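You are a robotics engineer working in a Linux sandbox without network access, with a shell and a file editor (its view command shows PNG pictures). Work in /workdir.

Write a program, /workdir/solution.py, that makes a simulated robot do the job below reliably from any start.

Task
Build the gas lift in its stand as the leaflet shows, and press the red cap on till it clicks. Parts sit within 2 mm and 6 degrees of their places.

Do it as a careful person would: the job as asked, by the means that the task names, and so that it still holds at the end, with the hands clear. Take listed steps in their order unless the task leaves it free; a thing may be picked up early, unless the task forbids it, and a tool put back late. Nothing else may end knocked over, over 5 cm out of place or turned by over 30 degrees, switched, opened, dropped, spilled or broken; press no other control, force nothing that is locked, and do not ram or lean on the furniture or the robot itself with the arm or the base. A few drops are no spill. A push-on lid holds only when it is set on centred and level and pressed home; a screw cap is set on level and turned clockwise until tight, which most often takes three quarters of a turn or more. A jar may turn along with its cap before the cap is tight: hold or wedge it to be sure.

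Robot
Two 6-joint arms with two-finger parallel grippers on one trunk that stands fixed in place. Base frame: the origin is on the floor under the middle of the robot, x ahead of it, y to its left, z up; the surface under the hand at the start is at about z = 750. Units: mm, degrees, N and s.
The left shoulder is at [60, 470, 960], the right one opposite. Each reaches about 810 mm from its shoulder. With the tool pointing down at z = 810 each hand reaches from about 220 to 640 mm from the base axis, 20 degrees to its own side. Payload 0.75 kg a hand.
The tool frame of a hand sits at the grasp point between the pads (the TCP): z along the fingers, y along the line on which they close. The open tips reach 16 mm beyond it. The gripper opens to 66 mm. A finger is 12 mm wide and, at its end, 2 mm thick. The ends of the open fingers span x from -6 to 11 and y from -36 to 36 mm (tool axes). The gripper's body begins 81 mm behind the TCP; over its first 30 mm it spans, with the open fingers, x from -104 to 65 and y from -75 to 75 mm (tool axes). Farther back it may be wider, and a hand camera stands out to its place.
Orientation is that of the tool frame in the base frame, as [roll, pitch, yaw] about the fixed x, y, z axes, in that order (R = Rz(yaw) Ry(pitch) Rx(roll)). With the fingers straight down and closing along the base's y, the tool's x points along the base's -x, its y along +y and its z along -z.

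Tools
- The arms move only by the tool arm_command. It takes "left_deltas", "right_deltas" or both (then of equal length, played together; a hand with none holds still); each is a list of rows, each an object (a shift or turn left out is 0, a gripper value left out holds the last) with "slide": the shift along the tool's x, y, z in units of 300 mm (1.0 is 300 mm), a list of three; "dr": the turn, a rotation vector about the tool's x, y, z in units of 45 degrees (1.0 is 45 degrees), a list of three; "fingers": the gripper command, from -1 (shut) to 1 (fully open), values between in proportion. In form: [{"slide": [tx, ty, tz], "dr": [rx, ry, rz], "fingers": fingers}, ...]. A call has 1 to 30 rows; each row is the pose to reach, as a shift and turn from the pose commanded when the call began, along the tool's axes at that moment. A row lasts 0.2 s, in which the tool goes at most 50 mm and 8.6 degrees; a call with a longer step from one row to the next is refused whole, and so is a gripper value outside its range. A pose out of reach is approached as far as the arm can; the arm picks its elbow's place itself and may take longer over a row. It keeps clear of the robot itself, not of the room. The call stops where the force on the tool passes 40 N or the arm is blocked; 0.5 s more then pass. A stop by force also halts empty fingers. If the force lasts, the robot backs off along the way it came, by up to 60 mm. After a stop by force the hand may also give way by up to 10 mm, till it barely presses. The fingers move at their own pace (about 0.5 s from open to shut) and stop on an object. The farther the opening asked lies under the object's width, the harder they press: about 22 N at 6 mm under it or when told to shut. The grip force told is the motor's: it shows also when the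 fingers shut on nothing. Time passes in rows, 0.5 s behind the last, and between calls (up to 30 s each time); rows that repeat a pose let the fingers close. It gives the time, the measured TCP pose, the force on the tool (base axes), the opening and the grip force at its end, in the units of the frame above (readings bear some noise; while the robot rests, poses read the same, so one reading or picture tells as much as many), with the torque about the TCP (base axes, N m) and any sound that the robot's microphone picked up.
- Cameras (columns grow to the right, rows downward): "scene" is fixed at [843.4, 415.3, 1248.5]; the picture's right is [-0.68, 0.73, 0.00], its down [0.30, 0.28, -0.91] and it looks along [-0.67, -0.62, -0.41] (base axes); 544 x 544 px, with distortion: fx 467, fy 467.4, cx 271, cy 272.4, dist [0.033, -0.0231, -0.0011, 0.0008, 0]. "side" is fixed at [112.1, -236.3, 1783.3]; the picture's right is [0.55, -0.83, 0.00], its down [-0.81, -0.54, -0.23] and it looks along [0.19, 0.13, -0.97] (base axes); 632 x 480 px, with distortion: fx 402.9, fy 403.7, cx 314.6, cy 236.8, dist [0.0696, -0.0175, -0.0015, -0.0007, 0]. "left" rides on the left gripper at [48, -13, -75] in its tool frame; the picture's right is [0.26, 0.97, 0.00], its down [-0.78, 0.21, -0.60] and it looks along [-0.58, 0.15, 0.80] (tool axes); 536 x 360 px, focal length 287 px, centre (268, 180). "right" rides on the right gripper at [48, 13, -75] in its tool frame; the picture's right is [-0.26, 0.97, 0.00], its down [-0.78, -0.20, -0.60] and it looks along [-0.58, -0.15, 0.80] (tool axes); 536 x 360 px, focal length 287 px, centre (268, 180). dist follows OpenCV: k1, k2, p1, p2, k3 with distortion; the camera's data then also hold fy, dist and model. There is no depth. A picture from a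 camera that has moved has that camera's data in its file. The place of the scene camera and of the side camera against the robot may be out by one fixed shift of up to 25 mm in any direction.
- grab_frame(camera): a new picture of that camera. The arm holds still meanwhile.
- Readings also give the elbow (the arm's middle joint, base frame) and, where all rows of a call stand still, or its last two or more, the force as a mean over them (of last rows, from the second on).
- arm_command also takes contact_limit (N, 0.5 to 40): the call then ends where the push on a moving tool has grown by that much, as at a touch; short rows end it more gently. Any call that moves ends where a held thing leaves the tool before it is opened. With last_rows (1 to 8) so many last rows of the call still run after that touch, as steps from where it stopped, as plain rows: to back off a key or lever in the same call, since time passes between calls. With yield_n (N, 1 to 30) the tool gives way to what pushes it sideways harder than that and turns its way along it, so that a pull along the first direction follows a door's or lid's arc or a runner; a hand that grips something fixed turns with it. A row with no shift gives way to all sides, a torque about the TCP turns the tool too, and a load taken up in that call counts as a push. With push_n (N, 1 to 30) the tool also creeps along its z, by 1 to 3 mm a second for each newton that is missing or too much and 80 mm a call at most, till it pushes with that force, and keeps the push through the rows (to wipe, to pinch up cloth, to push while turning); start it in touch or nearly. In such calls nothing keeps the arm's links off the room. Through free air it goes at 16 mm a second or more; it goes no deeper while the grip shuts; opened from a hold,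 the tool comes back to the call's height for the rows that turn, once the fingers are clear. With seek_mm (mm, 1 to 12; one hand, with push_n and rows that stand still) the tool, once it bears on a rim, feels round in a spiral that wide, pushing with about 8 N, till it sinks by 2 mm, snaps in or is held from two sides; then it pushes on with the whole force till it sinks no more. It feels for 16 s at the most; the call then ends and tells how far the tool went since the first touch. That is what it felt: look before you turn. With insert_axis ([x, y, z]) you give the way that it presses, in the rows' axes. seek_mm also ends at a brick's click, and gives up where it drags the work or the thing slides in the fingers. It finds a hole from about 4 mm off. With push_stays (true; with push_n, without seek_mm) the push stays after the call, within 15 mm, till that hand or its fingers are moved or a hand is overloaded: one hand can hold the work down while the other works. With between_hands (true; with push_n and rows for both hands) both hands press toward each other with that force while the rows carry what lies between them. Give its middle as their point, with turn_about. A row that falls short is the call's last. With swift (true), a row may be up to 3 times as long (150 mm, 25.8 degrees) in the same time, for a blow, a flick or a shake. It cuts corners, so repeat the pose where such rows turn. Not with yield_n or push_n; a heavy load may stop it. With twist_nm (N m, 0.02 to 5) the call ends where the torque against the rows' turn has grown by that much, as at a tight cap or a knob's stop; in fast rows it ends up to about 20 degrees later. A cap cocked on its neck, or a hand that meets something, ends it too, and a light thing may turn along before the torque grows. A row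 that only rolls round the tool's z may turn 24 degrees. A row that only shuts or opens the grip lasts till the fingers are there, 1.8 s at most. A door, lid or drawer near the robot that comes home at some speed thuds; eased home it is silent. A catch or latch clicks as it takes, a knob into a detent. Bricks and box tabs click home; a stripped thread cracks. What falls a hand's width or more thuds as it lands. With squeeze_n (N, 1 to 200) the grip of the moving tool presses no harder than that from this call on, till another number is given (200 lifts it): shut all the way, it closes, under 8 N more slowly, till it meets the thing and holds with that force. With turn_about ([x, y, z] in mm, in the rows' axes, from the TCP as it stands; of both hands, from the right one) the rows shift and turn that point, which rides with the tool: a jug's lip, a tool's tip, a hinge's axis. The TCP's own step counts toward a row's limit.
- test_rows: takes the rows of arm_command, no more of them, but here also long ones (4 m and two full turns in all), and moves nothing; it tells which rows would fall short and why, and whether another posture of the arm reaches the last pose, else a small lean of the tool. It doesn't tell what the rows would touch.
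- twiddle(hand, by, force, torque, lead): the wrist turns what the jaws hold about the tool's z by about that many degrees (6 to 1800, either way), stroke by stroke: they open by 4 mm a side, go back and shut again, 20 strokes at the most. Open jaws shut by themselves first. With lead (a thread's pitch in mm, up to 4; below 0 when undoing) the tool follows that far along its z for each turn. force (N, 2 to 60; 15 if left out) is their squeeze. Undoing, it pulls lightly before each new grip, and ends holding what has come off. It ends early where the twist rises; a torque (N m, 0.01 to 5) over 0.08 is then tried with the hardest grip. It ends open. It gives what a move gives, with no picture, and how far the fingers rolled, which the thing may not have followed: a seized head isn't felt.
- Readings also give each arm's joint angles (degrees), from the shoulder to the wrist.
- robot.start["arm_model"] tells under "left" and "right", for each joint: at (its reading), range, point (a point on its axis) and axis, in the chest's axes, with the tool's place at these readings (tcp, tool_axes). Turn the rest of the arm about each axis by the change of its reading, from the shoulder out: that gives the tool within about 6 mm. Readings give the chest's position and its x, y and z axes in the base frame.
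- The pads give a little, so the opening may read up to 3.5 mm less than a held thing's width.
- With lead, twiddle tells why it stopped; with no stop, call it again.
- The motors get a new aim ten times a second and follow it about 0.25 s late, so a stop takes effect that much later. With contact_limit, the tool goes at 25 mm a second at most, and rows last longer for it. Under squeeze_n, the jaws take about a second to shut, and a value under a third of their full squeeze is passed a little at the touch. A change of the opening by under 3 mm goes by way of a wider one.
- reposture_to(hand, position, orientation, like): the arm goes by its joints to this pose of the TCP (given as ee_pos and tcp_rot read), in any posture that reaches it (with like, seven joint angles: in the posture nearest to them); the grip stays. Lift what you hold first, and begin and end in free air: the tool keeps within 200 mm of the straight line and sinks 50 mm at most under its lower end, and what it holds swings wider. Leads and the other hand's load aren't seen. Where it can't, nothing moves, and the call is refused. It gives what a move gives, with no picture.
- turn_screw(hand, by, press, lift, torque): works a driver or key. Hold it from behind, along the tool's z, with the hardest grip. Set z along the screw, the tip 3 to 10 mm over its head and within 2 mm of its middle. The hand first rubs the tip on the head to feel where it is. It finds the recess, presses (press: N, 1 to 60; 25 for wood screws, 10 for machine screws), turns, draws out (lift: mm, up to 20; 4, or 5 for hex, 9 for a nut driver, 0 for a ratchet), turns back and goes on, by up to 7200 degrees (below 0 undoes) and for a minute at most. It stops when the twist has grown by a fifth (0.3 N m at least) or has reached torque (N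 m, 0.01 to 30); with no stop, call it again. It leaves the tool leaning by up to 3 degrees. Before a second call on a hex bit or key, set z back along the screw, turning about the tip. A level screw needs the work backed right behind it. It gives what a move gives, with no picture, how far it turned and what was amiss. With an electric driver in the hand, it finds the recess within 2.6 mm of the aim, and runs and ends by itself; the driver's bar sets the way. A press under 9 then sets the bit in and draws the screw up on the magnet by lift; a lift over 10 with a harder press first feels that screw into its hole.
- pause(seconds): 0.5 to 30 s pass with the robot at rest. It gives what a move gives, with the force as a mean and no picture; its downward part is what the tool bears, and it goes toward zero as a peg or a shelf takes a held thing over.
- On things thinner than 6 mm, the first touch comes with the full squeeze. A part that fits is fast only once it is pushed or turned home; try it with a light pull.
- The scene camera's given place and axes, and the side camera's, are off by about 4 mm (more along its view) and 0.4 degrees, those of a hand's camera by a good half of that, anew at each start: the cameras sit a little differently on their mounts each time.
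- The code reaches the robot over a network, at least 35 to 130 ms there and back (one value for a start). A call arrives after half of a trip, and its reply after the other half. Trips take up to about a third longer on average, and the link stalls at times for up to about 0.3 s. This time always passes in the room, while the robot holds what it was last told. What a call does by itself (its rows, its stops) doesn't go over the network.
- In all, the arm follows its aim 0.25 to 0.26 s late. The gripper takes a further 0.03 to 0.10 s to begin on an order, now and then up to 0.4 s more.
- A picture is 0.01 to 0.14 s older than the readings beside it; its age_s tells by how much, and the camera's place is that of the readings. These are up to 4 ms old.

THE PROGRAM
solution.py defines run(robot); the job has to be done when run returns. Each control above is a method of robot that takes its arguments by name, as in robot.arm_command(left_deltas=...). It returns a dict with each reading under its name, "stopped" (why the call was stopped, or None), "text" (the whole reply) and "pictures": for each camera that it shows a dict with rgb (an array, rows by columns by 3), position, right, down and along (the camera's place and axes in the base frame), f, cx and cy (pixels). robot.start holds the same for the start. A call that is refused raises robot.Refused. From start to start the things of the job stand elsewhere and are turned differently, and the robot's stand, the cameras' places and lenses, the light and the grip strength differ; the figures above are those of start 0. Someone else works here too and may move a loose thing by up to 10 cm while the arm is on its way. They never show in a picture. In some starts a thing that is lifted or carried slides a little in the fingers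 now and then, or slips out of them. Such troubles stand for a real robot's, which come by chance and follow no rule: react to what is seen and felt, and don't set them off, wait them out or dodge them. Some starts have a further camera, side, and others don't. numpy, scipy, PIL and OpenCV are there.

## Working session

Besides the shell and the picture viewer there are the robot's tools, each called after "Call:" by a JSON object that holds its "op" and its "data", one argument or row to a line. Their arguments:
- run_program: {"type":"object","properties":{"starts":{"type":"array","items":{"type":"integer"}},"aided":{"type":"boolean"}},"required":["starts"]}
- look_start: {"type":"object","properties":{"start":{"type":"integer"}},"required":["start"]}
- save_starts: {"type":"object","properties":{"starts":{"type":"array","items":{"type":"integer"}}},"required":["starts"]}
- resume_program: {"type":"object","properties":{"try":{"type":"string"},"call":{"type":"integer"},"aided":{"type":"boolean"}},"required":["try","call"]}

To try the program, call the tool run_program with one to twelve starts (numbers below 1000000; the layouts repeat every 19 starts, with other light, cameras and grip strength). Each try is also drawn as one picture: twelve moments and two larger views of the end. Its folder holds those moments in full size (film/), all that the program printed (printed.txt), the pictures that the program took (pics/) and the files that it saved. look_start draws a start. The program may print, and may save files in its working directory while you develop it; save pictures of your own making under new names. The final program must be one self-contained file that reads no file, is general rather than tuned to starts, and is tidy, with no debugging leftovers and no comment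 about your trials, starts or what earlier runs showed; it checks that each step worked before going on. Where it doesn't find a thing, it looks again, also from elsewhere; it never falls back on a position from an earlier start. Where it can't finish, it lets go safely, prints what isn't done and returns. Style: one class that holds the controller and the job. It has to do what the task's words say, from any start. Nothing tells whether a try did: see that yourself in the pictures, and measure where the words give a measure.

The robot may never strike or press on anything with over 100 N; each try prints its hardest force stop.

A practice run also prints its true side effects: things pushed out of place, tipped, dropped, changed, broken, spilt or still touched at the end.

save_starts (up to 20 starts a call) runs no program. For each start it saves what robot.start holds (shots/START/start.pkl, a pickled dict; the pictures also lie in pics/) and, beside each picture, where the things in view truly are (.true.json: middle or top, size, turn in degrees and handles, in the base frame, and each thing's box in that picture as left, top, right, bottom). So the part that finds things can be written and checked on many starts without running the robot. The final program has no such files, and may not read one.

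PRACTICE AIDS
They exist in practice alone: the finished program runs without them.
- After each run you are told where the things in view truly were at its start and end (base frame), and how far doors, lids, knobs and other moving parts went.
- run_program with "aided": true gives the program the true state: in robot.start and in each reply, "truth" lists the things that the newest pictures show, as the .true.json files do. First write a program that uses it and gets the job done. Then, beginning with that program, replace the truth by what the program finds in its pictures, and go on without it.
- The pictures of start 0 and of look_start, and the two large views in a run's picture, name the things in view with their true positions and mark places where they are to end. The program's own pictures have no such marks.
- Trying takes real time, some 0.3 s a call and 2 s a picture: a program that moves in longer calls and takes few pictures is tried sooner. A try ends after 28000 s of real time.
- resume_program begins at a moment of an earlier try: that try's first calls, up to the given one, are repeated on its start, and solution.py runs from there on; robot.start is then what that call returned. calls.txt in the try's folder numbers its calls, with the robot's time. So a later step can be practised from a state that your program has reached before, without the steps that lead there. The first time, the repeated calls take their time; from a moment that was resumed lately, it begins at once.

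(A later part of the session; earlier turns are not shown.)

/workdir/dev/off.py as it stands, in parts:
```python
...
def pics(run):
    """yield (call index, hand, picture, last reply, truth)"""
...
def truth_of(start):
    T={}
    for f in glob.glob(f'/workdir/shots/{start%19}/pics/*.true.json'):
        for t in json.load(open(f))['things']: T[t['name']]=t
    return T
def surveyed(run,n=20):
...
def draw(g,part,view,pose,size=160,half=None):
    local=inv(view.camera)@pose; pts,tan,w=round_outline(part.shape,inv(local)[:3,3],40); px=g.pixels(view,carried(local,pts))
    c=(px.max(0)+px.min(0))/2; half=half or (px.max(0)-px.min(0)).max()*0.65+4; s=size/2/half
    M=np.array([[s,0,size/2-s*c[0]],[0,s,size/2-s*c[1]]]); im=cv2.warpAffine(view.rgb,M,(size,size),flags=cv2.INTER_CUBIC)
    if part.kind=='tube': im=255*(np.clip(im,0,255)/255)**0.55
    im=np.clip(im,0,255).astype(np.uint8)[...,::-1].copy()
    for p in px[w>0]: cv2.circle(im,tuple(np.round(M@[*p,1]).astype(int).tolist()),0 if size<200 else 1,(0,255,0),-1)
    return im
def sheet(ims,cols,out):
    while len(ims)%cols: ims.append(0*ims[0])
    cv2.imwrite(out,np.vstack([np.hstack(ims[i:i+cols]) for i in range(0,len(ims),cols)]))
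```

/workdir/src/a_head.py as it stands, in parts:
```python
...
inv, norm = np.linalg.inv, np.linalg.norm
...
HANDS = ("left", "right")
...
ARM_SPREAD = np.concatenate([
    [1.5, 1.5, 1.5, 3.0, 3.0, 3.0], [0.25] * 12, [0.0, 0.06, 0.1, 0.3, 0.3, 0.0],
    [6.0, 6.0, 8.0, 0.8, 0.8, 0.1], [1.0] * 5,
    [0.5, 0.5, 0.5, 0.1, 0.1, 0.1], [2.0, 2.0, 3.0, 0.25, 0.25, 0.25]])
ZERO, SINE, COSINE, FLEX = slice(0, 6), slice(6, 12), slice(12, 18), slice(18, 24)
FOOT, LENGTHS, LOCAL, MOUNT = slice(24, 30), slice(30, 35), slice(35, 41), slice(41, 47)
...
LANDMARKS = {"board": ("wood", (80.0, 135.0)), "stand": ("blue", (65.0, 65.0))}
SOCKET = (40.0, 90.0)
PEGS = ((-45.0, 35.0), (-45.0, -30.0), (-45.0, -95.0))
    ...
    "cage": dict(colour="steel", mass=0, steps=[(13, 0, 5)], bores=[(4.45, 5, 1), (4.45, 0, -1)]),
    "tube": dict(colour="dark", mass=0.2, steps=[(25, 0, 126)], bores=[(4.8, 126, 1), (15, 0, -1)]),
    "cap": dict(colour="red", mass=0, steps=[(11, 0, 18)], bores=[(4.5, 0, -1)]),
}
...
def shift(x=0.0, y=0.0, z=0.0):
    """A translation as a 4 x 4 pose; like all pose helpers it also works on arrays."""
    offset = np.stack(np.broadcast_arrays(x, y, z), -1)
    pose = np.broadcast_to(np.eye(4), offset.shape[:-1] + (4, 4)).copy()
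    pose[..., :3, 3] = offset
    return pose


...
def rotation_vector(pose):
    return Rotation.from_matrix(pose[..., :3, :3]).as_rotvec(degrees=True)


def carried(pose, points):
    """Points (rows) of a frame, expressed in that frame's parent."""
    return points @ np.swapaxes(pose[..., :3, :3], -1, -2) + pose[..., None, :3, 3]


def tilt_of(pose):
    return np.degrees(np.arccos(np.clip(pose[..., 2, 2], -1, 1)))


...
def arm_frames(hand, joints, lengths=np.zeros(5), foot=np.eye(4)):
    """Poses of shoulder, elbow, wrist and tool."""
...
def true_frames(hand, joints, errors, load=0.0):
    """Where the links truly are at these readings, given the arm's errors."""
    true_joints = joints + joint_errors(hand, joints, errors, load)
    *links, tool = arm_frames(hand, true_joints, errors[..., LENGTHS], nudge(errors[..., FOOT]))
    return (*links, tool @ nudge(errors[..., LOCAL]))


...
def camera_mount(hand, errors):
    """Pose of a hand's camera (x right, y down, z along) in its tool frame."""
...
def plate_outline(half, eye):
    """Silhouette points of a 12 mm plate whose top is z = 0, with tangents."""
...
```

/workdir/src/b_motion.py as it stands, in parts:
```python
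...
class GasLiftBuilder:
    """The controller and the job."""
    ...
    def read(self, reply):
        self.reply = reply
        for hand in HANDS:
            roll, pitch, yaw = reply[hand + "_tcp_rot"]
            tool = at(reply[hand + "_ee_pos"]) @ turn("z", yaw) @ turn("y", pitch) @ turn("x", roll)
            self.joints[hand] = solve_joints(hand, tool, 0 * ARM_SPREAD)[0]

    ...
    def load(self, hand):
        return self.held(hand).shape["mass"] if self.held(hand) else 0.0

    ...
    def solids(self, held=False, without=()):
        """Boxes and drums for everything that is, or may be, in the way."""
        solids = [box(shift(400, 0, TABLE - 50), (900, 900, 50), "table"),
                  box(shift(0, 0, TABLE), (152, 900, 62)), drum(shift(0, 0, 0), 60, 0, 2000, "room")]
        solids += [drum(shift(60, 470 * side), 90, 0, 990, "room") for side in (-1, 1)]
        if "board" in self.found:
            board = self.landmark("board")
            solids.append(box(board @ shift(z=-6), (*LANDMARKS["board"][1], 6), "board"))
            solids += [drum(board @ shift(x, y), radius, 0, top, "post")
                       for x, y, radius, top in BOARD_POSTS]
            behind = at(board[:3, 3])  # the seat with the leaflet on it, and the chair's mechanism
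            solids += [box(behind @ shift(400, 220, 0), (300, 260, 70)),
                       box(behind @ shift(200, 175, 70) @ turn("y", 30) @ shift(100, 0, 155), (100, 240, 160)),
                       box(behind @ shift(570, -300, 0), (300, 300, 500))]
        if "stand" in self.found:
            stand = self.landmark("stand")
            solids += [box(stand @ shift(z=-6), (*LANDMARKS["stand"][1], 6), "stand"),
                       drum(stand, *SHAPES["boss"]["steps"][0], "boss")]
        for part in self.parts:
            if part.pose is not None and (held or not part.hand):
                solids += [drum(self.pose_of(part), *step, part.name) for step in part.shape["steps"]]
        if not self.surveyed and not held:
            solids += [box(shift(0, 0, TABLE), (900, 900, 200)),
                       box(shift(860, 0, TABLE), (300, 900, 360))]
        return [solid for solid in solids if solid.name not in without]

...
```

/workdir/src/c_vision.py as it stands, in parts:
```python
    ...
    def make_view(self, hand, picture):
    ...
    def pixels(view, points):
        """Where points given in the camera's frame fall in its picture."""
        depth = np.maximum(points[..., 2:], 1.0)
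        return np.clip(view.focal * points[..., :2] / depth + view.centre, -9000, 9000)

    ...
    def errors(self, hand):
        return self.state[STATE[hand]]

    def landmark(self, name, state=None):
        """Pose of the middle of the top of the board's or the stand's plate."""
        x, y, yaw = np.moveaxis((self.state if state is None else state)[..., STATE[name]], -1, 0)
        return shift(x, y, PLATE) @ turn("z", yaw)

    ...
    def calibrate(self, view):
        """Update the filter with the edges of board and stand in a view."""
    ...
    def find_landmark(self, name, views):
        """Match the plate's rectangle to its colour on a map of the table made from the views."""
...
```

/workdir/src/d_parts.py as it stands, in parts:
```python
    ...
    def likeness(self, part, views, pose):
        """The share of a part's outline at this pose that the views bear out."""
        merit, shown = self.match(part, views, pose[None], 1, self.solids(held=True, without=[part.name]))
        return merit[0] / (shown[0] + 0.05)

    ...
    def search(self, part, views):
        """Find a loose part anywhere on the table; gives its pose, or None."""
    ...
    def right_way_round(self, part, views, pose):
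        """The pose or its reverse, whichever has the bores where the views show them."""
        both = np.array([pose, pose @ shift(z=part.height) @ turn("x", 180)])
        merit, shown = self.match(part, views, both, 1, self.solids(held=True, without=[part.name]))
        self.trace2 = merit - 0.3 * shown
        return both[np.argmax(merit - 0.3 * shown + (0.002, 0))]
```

View /workdir/my/a.png

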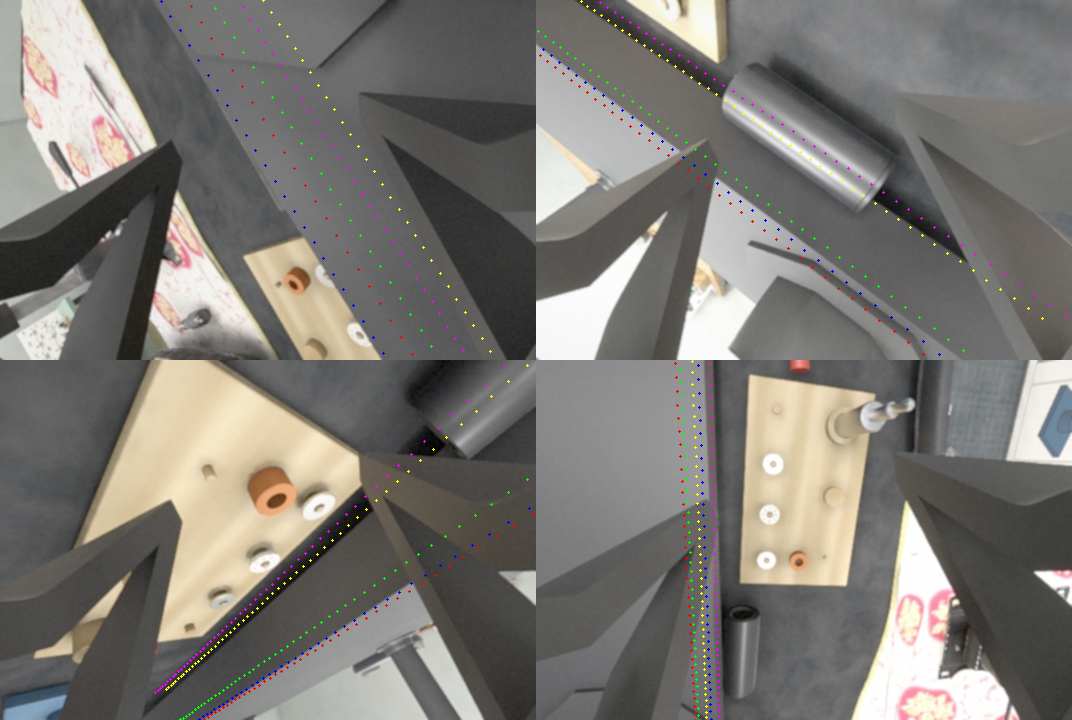

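View /workdir/my/b.png

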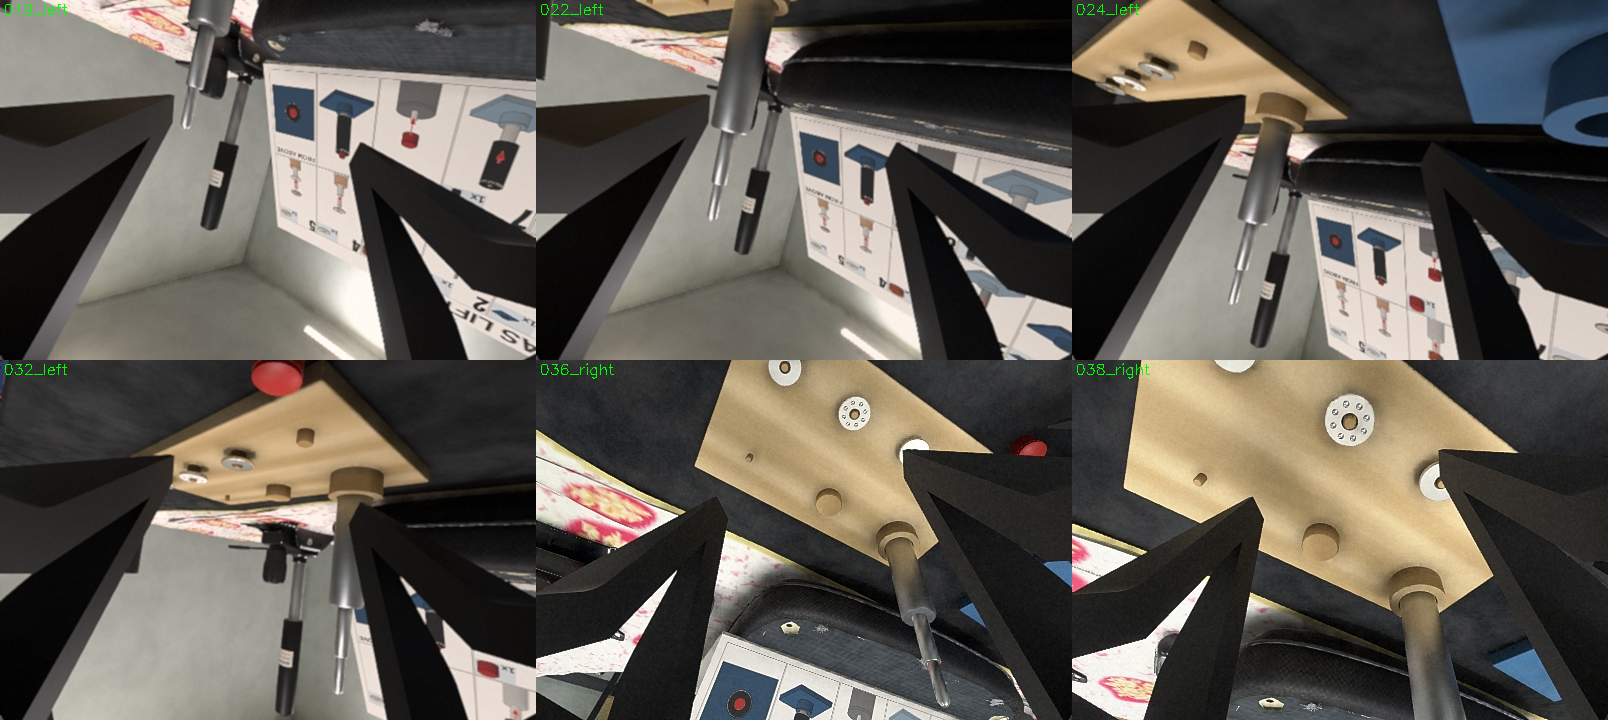

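```bash
cd /workdir; sed -i 's/box(shift(0, 0, TABLE), (152, 900, 62))/box(shift(0, 0, TABLE), (172, 900, 82), "platform")/' src/b_motion.py; for s in 3 4 9 17 1 2 11; do grep -c True runs/010_start$s/out.txt; grep -v True runs/010_start$s/out.txt | tail -3; done; cat > dev/t1.py <<'EOF'
exec(open('/workdir/dev/off.py').read())
ims=[]
for run,ks in (('0',(20,27)),('3',(20,21)),('17',(20,26,27,28)),('1',(20,27)),('11',(20,21))):
    fs=[p['rgb'] for i,h,p,r,t in pics('runs/010_start'+run)]
    for k in ks:
        h=80 if k<23 else 32
        im=cv2.resize(fs[k][136-h:136+h,268-h:268+h],(260,260),interpolation=cv2.INTER_CUBIC); ims.append((255*(im/255)**0.55).astype(np.uint8)[...,::-1])
sheet(ims,4,'my/b.png')
EOF
python dev/t1.py
```

```text
9
6
cap 90 None
cap 210 None
cap 330 None
9
9
8
buffer 330 (array([ 93.09, -66.52, 127.94]), False)
7
tube 90 (array([-85.24, 189.14, 141.73]), False)
buffer 90 (array([ -2.67,  60.18, 144.77]), False)
8
cap 330 (array([ 53.08, -34.92, 139.5 ]), False)
```

View /workdir/my/b.png

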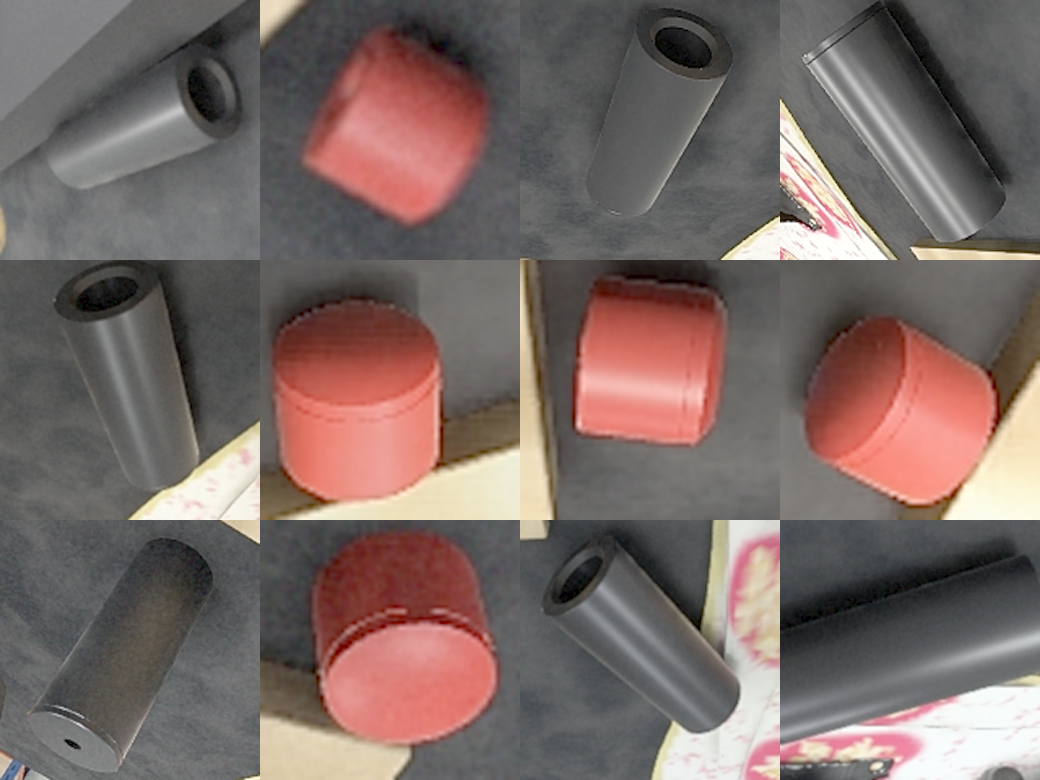

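```bash
cd /workdir; sed -i 's/bores=\[(4.8, 126, 1), (15, 0, -1)\]/bores=[(4.8, 126, 1), (18, 0, -1)]/; s/steps=\[(11, 0, 18)\]/steps=[(11, 0, 17)]/' src/a_head.py; cat > dev/t_find.py <<'EOF'
exec(open('/workdir/dev/off.py').read())
TN={'tube':'outer tube','cap':'retaining cap','buffer':'rubber buffer'}
ims=[]
for run in sys.argv[2:]:
    s=int(run.split('start')[1]); T=truth_of(s); g=surveyed(run,29); B=g.landmark('board')
    off=B[:2,3]-T['gas lift parts board']['centre'][:2]
    line=f"{s} anch {sum(v.anchored for v in g.views)} m{len(g.mounted)} off {off.round(1)} {(g.landmark('stand')[:2,3]-T['gas lift stand']['centre'][:2]).round(1)} "
    for v in g.views[:12]: g.calibrate(v)
    g.parts[0].pose=B@shift(*SOCKET)
    for p,peg in zip(g.parts[2:5],PEGS): p.pose=B@shift(*peg,8)
    print(line,[round(g.likeness(p,g.views,p.pose),2) for p in g.parts if p.pose is not None])
    for k,p in enumerate((g.parts[5],g.parts[1],g.parts[6])):
      for V in (g.views[:20],g.views[20+3*k:23+3*k]):
        if not V: continue
        t0=time.time(); p.pose=g.search(p,V); t=T[TN[p.kind]]
        if p.pose is None: print('   ',p.kind,'NONE',g.trace); continue
        c=(p.pose@shift(z=p.height/2))[:3,3]
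        g.right_way_round(p,V,p.pose)
        print('   ',p.kind,(c-t['centre']-[*off,0]).round(1),'tilt',round(float(tilt_of(p.pose))),t['tilt'],'head',round((np.degrees(np.arctan2(p.pose[1,2],p.pose[0,2]))-t['yaw']+270)%360-180) if t['tilt'] else '',g.trace,round(g.trace2[0]-g.trace2[1],2),'%.1fs'%(time.time()-t0))
        if len(V)==3: ims+=[draw(g,p,v,p.pose) for v in V]
sheet(ims,9,'/workdir/my/'+sys.argv[1]+'.png')
EOF
export OMP_NUM_THREADS=1 OPENBLAS_NUM_THREADS=1; python dev/t_find.py a runs/010_start{0,3,4,9} > /tmp/a.txt 2>&1 & python dev/t_find.py b runs/010_start{17,1,2,11} > /tmp/b.txt 2>&1; wait; cat /tmp/a.txt /tmp/b.txt
```

```text
0 anch 28 m2 off [2.1 2.4] [2.7 5.3]  [0.42, 0.61, 0.49, 0.5]
    tube [ 9.8 -2.2 -0.4] tilt 90 90 head 179 [(0.12, 0), (0.23, 90)] 0.03 18.3s
    tube [ 69.5 -60.2  -0.7] tilt 90 90 head -180 [(0.12, 0), (0.22, 90)] 0.01 2.9s
    buffer [ 0.2 -0.8 -1.4] tilt 180 0 head  [(0.63, 180), (0.19, 90), (0.6, 178)] 0.01 4.7s
    buffer [-1.4 -1.5 -0.1] tilt 180 0 head  [(0.51, 180), (0.18, 90), (0.47, 178)] 0.01 1.4s
    cap [-0.1 -0.9 -0.7] tilt 90 90 head -2 [(0.35, 0), (0.4, 90), (0.3, 7)] 0.21 6.2s
    cap [ 0.2 -0.4 -0.4] tilt 90 90 head -180 [(0.3, 0), (0.55, 90), (0.5, 89)] 0.02 1.2s
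3 anch 29 m2 off [ 0.5 -1.4] [0.2 3.3]  [0.31, 0.45, 0.4, 0.45]
    tube [ 1.1 -0.4 -0.7] tilt 90 90 head 180 [(0.15, 0), (0.42, 90)] 0.39 18.4s
    tube [-2.7 -1.2 -0.7] tilt 90 90 head -180 [(0.12, 180), (0.35, 90)] 0.02 3.4s
    buffer [ 0.7  2.2 -4.2] tilt 148 32 head -75 [(0.33, 180), (0.23, 90), (0.54, 148)] 0.03 6.4s
    buffer [-0.5  0.1 -0.7] tilt 31 32 head 103 [(0.25, 180), (0.26, 90), (0.65, 31)] 0.0 2.1s
    cap [-0.9  2.  -4.3] tilt 3 0 head  [(0.55, 0), (0.22, 90), (0.57, 3)] 0.8 7.9s
    cap [-1.1  0.6 -0.9] tilt 0 0 head  [(0.65, 0), (0.26, 90), (0.6, 0)] 0.14 1.8s
4 anch 26 m2 off [7.2 1.7] [5.5 4.4]  [0.32, 0.56, 0.54, 0.5]
    tube NONE [(0.13, 0), (0.19, 90)]
    tube [-101.8 -281.9  -12.1] tilt 180 0 head  [(0.25, 180), (0.22, 90)] 0.03 3.7s
    buffer [ 1.4 -2.6 -0.5] tilt 0 0 head  [(0.64, 0), (0.15, 90), (0.58, 3)] 0.06 4.0s
    buffer [ 1.9 -2.2 -0.3] tilt 180 0 head  [(0.68, 180), (0.1, 90), (0.63, 179)] 0.0 1.4s
    cap [ 0.3  2.3 -4.8] tilt 22 90 head 108 [(0.26, 0), (0.32, 90), (0.34, 22)] 0.58 5.0s
9 anch 25 m2 off [ 0.4 -2.4] [1.7 4.3]  [0.33, 0.49, 0.37, 0.28]
    tube [ 2.1 -3.2 -1.4] tilt 0 0 head  [(0.39, 0), (0.26, 90)] 0.3 20.6s
    tube [ 1.9 -2.5  0.7] tilt 0 0 head  [(0.46, 0), (0.37, 90)] 0.06 4.0s
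    buffer [ 0.5  0.7 -0.6] tilt 148 35 head 82 [(0.22, 180), (0.19, 90), (0.39, 148)] 0.04 6.3s
    buffer [0.4 1.7 0.3] tilt 146 35 head 81 [(0.25, 180), (0.26, 90), (0.61, 146)] 0.0 2.0s
    cap [-1.2 -1.6 -1.6] tilt 0 0 head  [(0.39, 0), (0.13, 90), (0.33, 2)] 0.31 5.5s
    cap [-1.  -1.2 -0.8] tilt 0 0 head  [(0.68, 0), (0.25, 90), (0.63, 0)] 0.04 0.9s
17 anch 29 m2 off [5.4 4.8] [-2.4  5.1]  [0.41, 0.55, 0.44, 0.47]
    tube [ 7.  -2.1 -1.6] tilt 90 90 head 1 [(0.14, 0), (0.47, 90)] 0.24 16.8s
    tube [ 5.3 -1.3 -0.6] tilt 90 90 head 0 [(0.07, 0), (0.43, 90)] 0.04 2.7s
    buffer [-2.  -1.9 -2.1] tilt 180 0 head  [(0.52, 180), (0.13, 90), (0.51, 1)] 0.04 4.9s
    buffer [-0.9 -5.4  0.1] tilt 0 0 head  [(0.34, 0), (0.17, 90), (0.29, 1)] 0.02 1.4s
    cap [-2.1  0.  -1.4] tilt 90 87 head 1 [(0.26, 0), (0.36, 90), (0.3, 24)] 0.17 5.8s
    cap [-3.1  0.7  0.1] tilt 90 87 head 179 [(0.27, 0), (0.57, 90), (0.53, 88)] 0.11 1.5s
1 anch 27 m2 off [ 9.  -7.1] [13.   2.6]  [0.25, 0.4, 0.42, 0.49]
    tube [-0.6 -2.7 -1.8] tilt 0 0 head  [(0.44, 0), (0.15, 90)] 0.32 15.9s
    tube [-2.3 -4.8 -1.9] tilt 0 0 head  [(0.46, 0), (0.18, 90)] 0.06 2.5s
    buffer NONE [(0.2, 0), (0.13, 90), (0.17, 6)]
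    buffer NONE [(0.13, 0), (0.15, 90), (0.17, 160)]
    cap [ 0.1  1.3 -1.3] tilt 0 0 head  [(0.32, 0), (0.15, 90), (0.29, 2)] 0.53 7.6s
    cap [-3.8  0.9 -0.5] tilt 0 0 head  [(0.51, 0), (0.18, 90), (0.46, 1)] 0.06 1.6s
2 anch 26 m2 off [ 2.1 -1. ] [3.2 0.7]  [0.22, 0.45, 0.29, 0.31]
    tube [-1.3 -1.7  0.3] tilt 0 0 head  [(0.31, 0), (0.16, 90)] 0.06 17.9s
    tube [-4.2 -1.7 -1.3] tilt 0 0 head  [(0.33, 0), (0.22, 90)] 0.08 3.3s
    buffer [-1.2 -0.6 -1. ] tilt 0 0 head  [(0.57, 0), (0.16, 90), (0.53, 3)] 0.06 6.4s
    buffer [-3.   0.4 -1.3] tilt 180 0 head  [(0.64, 180), (0.21, 90), (0.6, 179)] 0.0 1.7s
    cap [-2.4 -0.2  0.7] tilt 0 0 head  [(0.4, 0), (0.2, 90), (0.37, 11)] 0.4 7.5s
    cap NONE [(0.16, 0), (0.03, 90), (0.11, 1)]
11 anch 28 m2 off [7.3 5.5] [ 2.9 10.2]  [0.32, 0.46, 0.38, 0.4]
    tube [ 2.4  2.4 -1.1] tilt 90 90 head 0 [(0.15, 0), (0.35, 90)] 0.3 19.1s
    tube [ 2.2  1.3 -1.1] tilt 90 90 head 0 [(0.16, 0), (0.37, 90)] 0.07 3.0s
    buffer [-2.5  0.1 -0.5] tilt 0 0 head  [(0.4, 0), (0.08, 90), (0.36, 3)] 0.05 6.7s
    buffer [-3.6  0.3 -1.7] tilt 0 0 head  [(0.35, 0), (0.08, 90), (0.3, 174)] 0.01 2.0s
    cap [-4.   1.6 -3. ] tilt 0 0 head  [(0.48, 0), (0.17, 90), (0.46, 4)] 0.65 8.1s
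    cap [-4.6  0.8 -1. ] tilt 0 0 head  [(0.64, 0), (0.3, 90), (0.62, 2)] 0.13 1.7s
```

```bash
cd /workdir; cat >> dev/off.py <<'EOF'
def marks(g,v):
    im=np.clip(v.rgb,0,255).astype(np.uint8)[...,::-1].copy()
    for name in LANDMARKS:
        L=inv(v.camera)@g.landmark(name); pts=plate_outline(LANDMARKS[name][1],inv(L)[:3,3])[0][::2]
        for p in g.pixels(v,carried(L,pts)): cv2.circle(im,tuple(p.round().astype(int).tolist()),1,(0,255,0) if v.anchored else (0,0,255),-1)
    return im
EOF
cat > dev/t1.py <<'EOF'
exec(open('/workdir/dev/off.py').read())
old=GasLiftBuilder.update_filter
def uf(s,view,name,points,*a):
    T=true_frames(view.hand,view.joints,s.errors(view.hand))[3]; r=old(s,view,name,points,*a); U=true_frames(view.hand,view.joints,s.errors(view.hand))[3]
    print(os.path.basename(getattr(view,'file','')),name,len(points),r,(U-T)[:3,3].round(1),rotation_vector(U@inv(T)).round(1),s.state[94:].round(1)); return r
GasLiftBuilder.update_filter=uf
g=surveyed(sys.argv[1],29)
for h in HANDS: print(*[g.errors(h)[k] for k in(ZERO,SINE,COSINE,FLEX,FOOT,LENGTHS,MOUNT)])
sheet([cv2.resize(marks(g,v),None,fx=.7,fy=.7,interpolation=cv2.INTER_AREA) for v in g.views[12:20]+g.views[23:27]],4,'my/a.png')
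EOF
python dev/t1.py runs/010_start1
```

```text
007_left.png stand 147 True [-0.5  8.6 21.1] [ 2.2 -1.8  0.4] [ 390.  -125.     0.   435.9  175.2   -5.2]
007_left.png board 157 True [ 0.9  1.7 -1.9] [ 0.3 -0.3 -0.6] [ 398.  -141.4   -0.3  434.8  179.3   -6. ]
010_left.png stand 119 True [-0.1 -8.8 -6.8] [-0.4  0.8  1.2] [ 410.8 -142.7    0.8  441.4  178.    -5.1]
012_left.png stand 183 True [ 2.1 -6.4 -2.3] [-0.8  1.2 -0.9] [ 406.1 -151.2   -0.4  443.3  169.7   -6.2]
012_left.png board 17 True [0.2 0.  0. ] [-0.1  0.   0.1] [ 406.3 -151.2   -0.4  443.5  169.8   -6.2]
015_left.png stand 140 True [-0.1 -2.6  2. ] [ 0.1 -0.  -0.5] [ 406.9 -148.6   -0.6  444.8  171.    -6.2]
015_left.png board 181 True [-2.3  4.5  1.6] [-1.   0.1  0. ] [ 406.9 -151.9   -0.1  441.9  170.    -6. ]
017_left.png stand 34 True [-0.5 -0.7  1.3] [-0.1 -0.1 -0.1] [ 406.3 -152.8   -0.2  441.7  169.1   -6.1]
017_left.png board 150 True [1.5 0.7 0. ] [-0.2 -0.1  0.1] [ 406.  -152.7   -0.1  441.9  169.5   -6.1]
020_left.png stand 61 False [0. 0. 0.] [-0. -0. -0.] [ 406.  -152.7   -0.1  441.9  169.5   -6.1]
020_left.png board 175 True [ 0.2 -0.3 -1.1] [0.1 0.2 0.4] [ 409.1 -151.5    0.2  442.9  171.    -5.7]
024_right.png board 108 True [  8.2 -20.5   1.9] [-4.3 -1.9  3.6] [ 405.4 -149.3   -0.1  440.9  172.9   -6. ]
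024_right.png stand 29 True [-3.1  0.   8.3] [-0.9 -0.  -0.3] [ 403.4 -151.4   -0.4  439.9  170.8   -6.3]
026_right.png board 151 True [-3.2  1.2 -7.4] [ 0.6  1.  -0.2] [ 403.2 -149.    -0.5  440.   173.2   -6.3]
029_right.png board 161 True [4.5 7.5 1.7] [ 0.3 -0.4  0.9] [ 410.2 -145.9    0.1  443.8  176.7   -5.8]
029_right.png stand 96 True [-1.3 -0.7 -0.4] [ 0.2 -0.2 -0.1] [ 410.4 -145.5    0.1  443.9  177.    -5.8]
031_right.png board 165 True [0.5 0.3 0.3] [-0.1  0.1  0. ] [ 410.4 -145.4    0.1  443.9  177.    -5.8]
031_right.png stand 28 True [0.4 0.1 0.1] [-0.   0.1  0. ] [ 410.4 -145.4    0.1  443.9  177.    -5.8]
034_right.png board 120 True [-1.7 -0.2  1.1] [-0.2 -0.  -0. ] [ 409.8 -145.3    0.   443.6  177.1   -5.8]
034_right.png stand 178 True [ 1.5  0.2 -1.5] [-0.1  0.1 -0.1] [ 410.2 -145.6    0.   443.9  177.3   -5.9]
036_right.png board 48 True [-2.1  2.4 -1.1] [ 0.   0.  -0.2] [ 410.4 -145.3   -0.   444.1  177.4   -5.9]
036_right.png stand 178 False [0. 0. 0.] [-0.  0. -0.] [ 410.4 -145.3   -0.   444.1  177.4   -5.9]
007_left.png fingers 108 True [-0.7  0.9 -0.4] [-0.  -0.  -0.2] [ 410.6 -145.5   -0.   444.4  177.1   -5.9]
024_right.png fingers 108 True [-1.2 -1.  -1.9] [ 0.   0.  -0.1] [ 410.4 -145.6   -0.1  444.4  177.    -5.9]
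 board 202 True [-2.   0.4  2.9] [ 0.1 -0.   0.3] [ 409.2 -146.4   -0.2  443.8  176.4   -6. ]
 board 64 True [ 0.6 -0.   0.8] [ 0.  -0.1  0. ] [ 409.3 -146.5   -0.2  443.9  176.4   -6. ]
 stand 171 False [0. 0. 0.] [ 0.  0. -0.] [ 409.3 -146.5   -0.2  443.9  176.4   -6. ]
 board 207 True [-0.3 -0.3 -0.2] [0.  0.1 0. ] [ 409.2 -146.5   -0.2  443.8  176.3   -6. ]
 board 19 True [ 0.4 -0.1  0.1] [-0. -0.  0.] [ 409.3 -146.6   -0.2  443.8  176.3   -6. ]
 stand 172 False [0. 0. 0.] [ 0. -0.  0.] [ 409.3 -146.6   -0.2  443.8  176.3   -6. ]
 stand 47 True [-0.2  0.4 -0.3] [0.1 0.1 0.1] [ 409.5 -146.7   -0.2  444.2  176.1   -6. ]
 board 210 True [-1.8 -0.1  0.7] [ 0.1 -0.  -0.2] [ 409.4 -146.3   -0.1  443.8  176.5   -6. ]
 stand 173 False [0. 0. 0.] [0. 0. 0.] [ 409.4 -146.3   -0.1  443.8  176.5   -6. ]
 board 210 True [-0.4  0.1 -1.5] [ 0.1  0.2 -0.1] [ 409.2 -146.3   -0.1  443.6  176.5   -6. ]
 stand 171 False [0. 0. 0.] [-0.  0.  0.] [ 409.2 -146.3   -0.1  443.6  176.5   -6. ]
 board 34 True [-0.7 -0.9  0.3] [-0.1  0.  -0. ] [ 408.9 -146.1   -0.1  443.3  176.6   -6. ]
 board 27 True [ 0.  -0.8  0.6] [-0.1 -0.  -0.1] [ 408.4 -146.1   -0.2  443.   176.5   -6.1]
 board 196 True [-1.3  0.7 -1. ] [-0.7  0.   0.2] [ 407.8 -146.8   -0.2  442.8  175.8   -6.1]
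 stand 148 True [ 0.4 -0.3  0. ] [ 0.  -0.   0.1] [ 408.  -146.5   -0.2  442.9  176.    -6.1]
 board 77 True [-0.2 -1.4 -1. ] [-0.1  0.2  0.2] [ 408.5 -146.2   -0.2  443.2  176.3   -6.1]
 stand 32 True [ 0.1  0.1 -0. ] [-0. -0.  0.] [ 408.5 -146.2   -0.2  443.2  176.4   -6.1]
 board 110 True [ 0.8 -0.6 -0.8] [-0.  -0.1  0.2] [ 408.8 -146.4   -0.2  443.6  176.2   -6.1]
 stand 110 False [0. 0. 0.] [ 0. -0.  0.] [ 408.8 -146.4   -0.2  443.6  176.2   -6.1]
 board 26 True [ 0.   1.1 -0.6] [ 0.1  0.1 -0. ] [ 409.  -146.7   -0.2  444.   176.    -6.1]
 stand 61 False [0. 0. 0.] [ 0. -0.  0.] [ 409.  -146.7   -0.2  444.   176.    -6.1]
 board 150 True [-0.8  0.1  0.6] [-0.1 -0.1 -0.1] [ 409.  -147.    -0.2  444.   175.7   -6.2]
 board 72 True [0.2 0.6 0.8] [ 0.1 -0.   0. ] [ 409.  -147.    -0.2  444.   175.7   -6.1]
 stand 149 False [0. 0. 0.] [ 0. -0.  0.] [ 409.  -147.    -0.2  444.   175.7   -6.1]
 board 39 True [0.3 1.3 0.9] [ 0.1 -0.  -0. ] [ 409.  -147.1   -0.2  444.   175.6   -6.1]
[-0.54 -0.15 -0.85  0.72 -1.6  -0.19] [ 0.21 -0.   -0.05  0.09 -0.1  -0.13] [ 0.22 -0.21 -0.13 -0.01 -0.2   0.11] [ 0.   -0.06 -0.02 -0.03 -0.09  0.  ] [ 0.03  8.08  8.66  1.    0.96 -0.  ] [ 0.82 -0.26  1.27  0.    0.26] [ 0.1  -0.23 -0.19  0.17  0.32 -0.04]
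[ 1.51  0.27 -1.3  -5.38 -1.02 -2.34] [ 0.17 -0.01  0.03 -0.03 -0.05  0.1 ] [-0.29  0.15 -0.24  0.32 -0.04  0.05] [ 0.    0.03 -0.   -0.01 -0.09  0.  ] [-1.55 -7.01  0.53 -0.06  0.48  0.01] [ 0.86  0.72  0.72 -0.26  0.35] [-2.22  1.77 -0.94  0.11 -0.03 -0.06]
```

View /workdir/my/a.png

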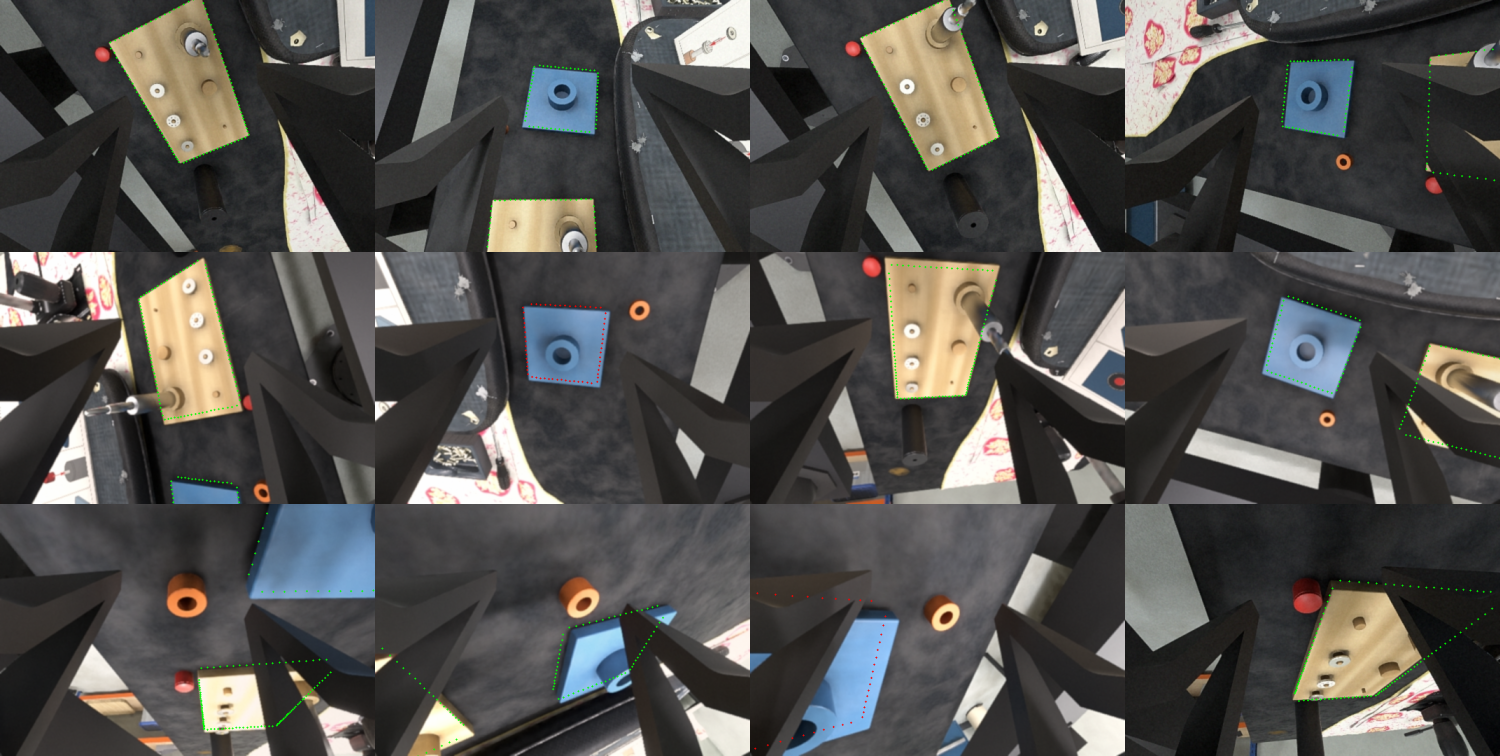

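```bash
cd /workdir; cat > dev/t2.py <<'EOF'
exec(open('/workdir/dev/off.py').read())
L=[e for e in pickle.load(open('runs/005_start1/log.pkl','rb')) if e['kind']=='pic' and e['h'] in HANDS]
g=GasLiftBuilder(SimpleNamespace(start=L[0]['r']))
def mk(h,r,p): g.read(r); return g.make_view(h,p)
V=[mk(e['h'],e['r'],e['pic']) for e in L]
for n in LANDMARKS: g.find_landmark(n,V[:7]+V[36:43])
for v in V: g.calibrate(v)
print(sum(v.anchored for v in V),len(V),g.state[94:])
for h in HANDS: print(*[g.errors(h)[k] for k in(ZERO,SINE,COSINE,FLEX,FOOT,LENGTHS,MOUNT)])
old=GasLiftBuilder.update_filter
def uf(s,view,name,points,*a):
    T=true_frames(view.hand,view.joints,s.errors(view.hand))[3]; r=old(s,view,name,points,*a); U=true_frames(view.hand,view.joints,s.errors(view.hand))[3]
    print(os.path.basename(getattr(view,'file','')),name,len(points),r,(U-T)[:3,3].round(1),rotation_vector(U@inv(T)).round(1),s.state[94:].round(1)); return r
GasLiftBuilder.update_filter=uf
ims=[]
for k,(i,h,p,r,t) in enumerate(pics('runs/010_start1')):
    if k>=6: break
    v=mk(h,r,p); v.file=p['file']; g.calibrate(v); im=marks(g,v); ims.append(im)
    print('   ',np.array(p['position'])-(arm_frames(h,v.joints)[3]@camera_mount(h,0*ARM_SPREAD))[:3,3],p.get('age_s'),v.noise)
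sheet(ims,3,'my/a.png')
EOF
python dev/t2.py
```

```text
66 72 [ 406.02 -145.36    0.32  436.36  175.46   -6.05]
[-0.26 -0.13 -0.32  0.83 -2.16 -0.19] [-0.13 -0.06 -0.04  0.05  0.02  0.06] [-0.    0.03 -0.09 -0.01 -0.04 -0.02] [ 0.   -0.03  0.   -0.06  0.06  0.  ] [-1.38  4.99  3.08 -0.35  1.36 -0.  ] [-0.33 -0.18  0.03 -0.06  0.16] [-0.22 -0.57  1.16  0.21  0.2   0.14]
[ 1.73 -0.46 -0.47 -4.79 -1.37 -2.51] [ 0.09 -0.03  0.04  0.02 -0.   -0.02] [ 0.03  0.15 -0.07 -0.13 -0.07 -0.05] [0.   0.01 0.03 0.08 0.01 0.  ] [ 0.1  -3.79 -1.9  -0.31  0.19  0.01] [ 0.62 -0.23  0.07 -0.4  -0.29] [-1.6   0.79 -1.58  0.03 -0.16 -0.11]
007_left.png stand 155 False [0. 0. 0.] [-0.  0.  0.] [ 406.  -145.4    0.3  436.4  175.5   -6.1]
007_left.png board 153 True [0.  0.4 0.2] [ 0.2 -0.2  0.4] [ 405.6 -145.4    0.4  435.4  175.4   -6. ]
    [-0.24 -0.42 -0.68] 0.021 1.3674116
010_left.png stand 147 True [-0.1  0.3  0.3] [ 0.1  0.  -0. ] [ 405.7 -145.7    0.4  435.6  175.2   -6. ]
010_left.png board 22 False [0. 0. 0.] [-0. -0.  0.] [ 405.7 -145.7    0.4  435.6  175.2   -6. ]
    [ 0.15 -0.22 -0.48] 0.035 1.2989638
012_left.png stand 176 True [-0.   0.2 -0. ] [ 0.1 -0.2  0. ] [ 405.6 -145.5    0.4  435.4  175.4   -5.9]
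012_left.png board 60 True [0.  0.1 0.5] [-0.1  0.   0. ] [ 405.6 -145.7    0.4  435.6  175.2   -6. ]
    [-0.16 -0.4  -0.77] 0.041 1.3063891
015_left.png stand 147 True [0.2 0.1 0. ] [ 0. -0. -0.] [ 405.6 -145.6    0.4  435.5  175.3   -6. ]
015_left.png board 210 True [-0.1 -0.  -0. ] [-0. -0.  0.] [ 405.6 -145.6    0.4  435.5  175.2   -6. ]
    [-0.15 -0.12 -0.48] 0.017 1.5379248
017_left.png stand 34 True [ 0.1  0.  -0. ] [ 0. -0. -0.] [ 405.6 -145.6    0.4  435.5  175.3   -6. ]
017_left.png board 149 True [ 0.4  0.1 -0.1] [-0.  -0.1  0.2] [ 405.7 -145.6    0.4  435.7  175.3   -6. ]
    [-0.14 -0.79 -0.88] 0.047 1.4530954
020_left.png stand 53 True [ 0.  -0.7  0.3] [-0.1  0.  -0.1] [ 405.9 -145.8    0.4  436.   175.    -6. ]
020_left.png board 179 True [-0.4 -0.1 -0.1] [ 0.1 -0.  -0.1] [ 405.9 -145.9    0.4  436.   175.    -6. ]
    [-0.02 -0.55 -0.44] 0.039 1.335981
```

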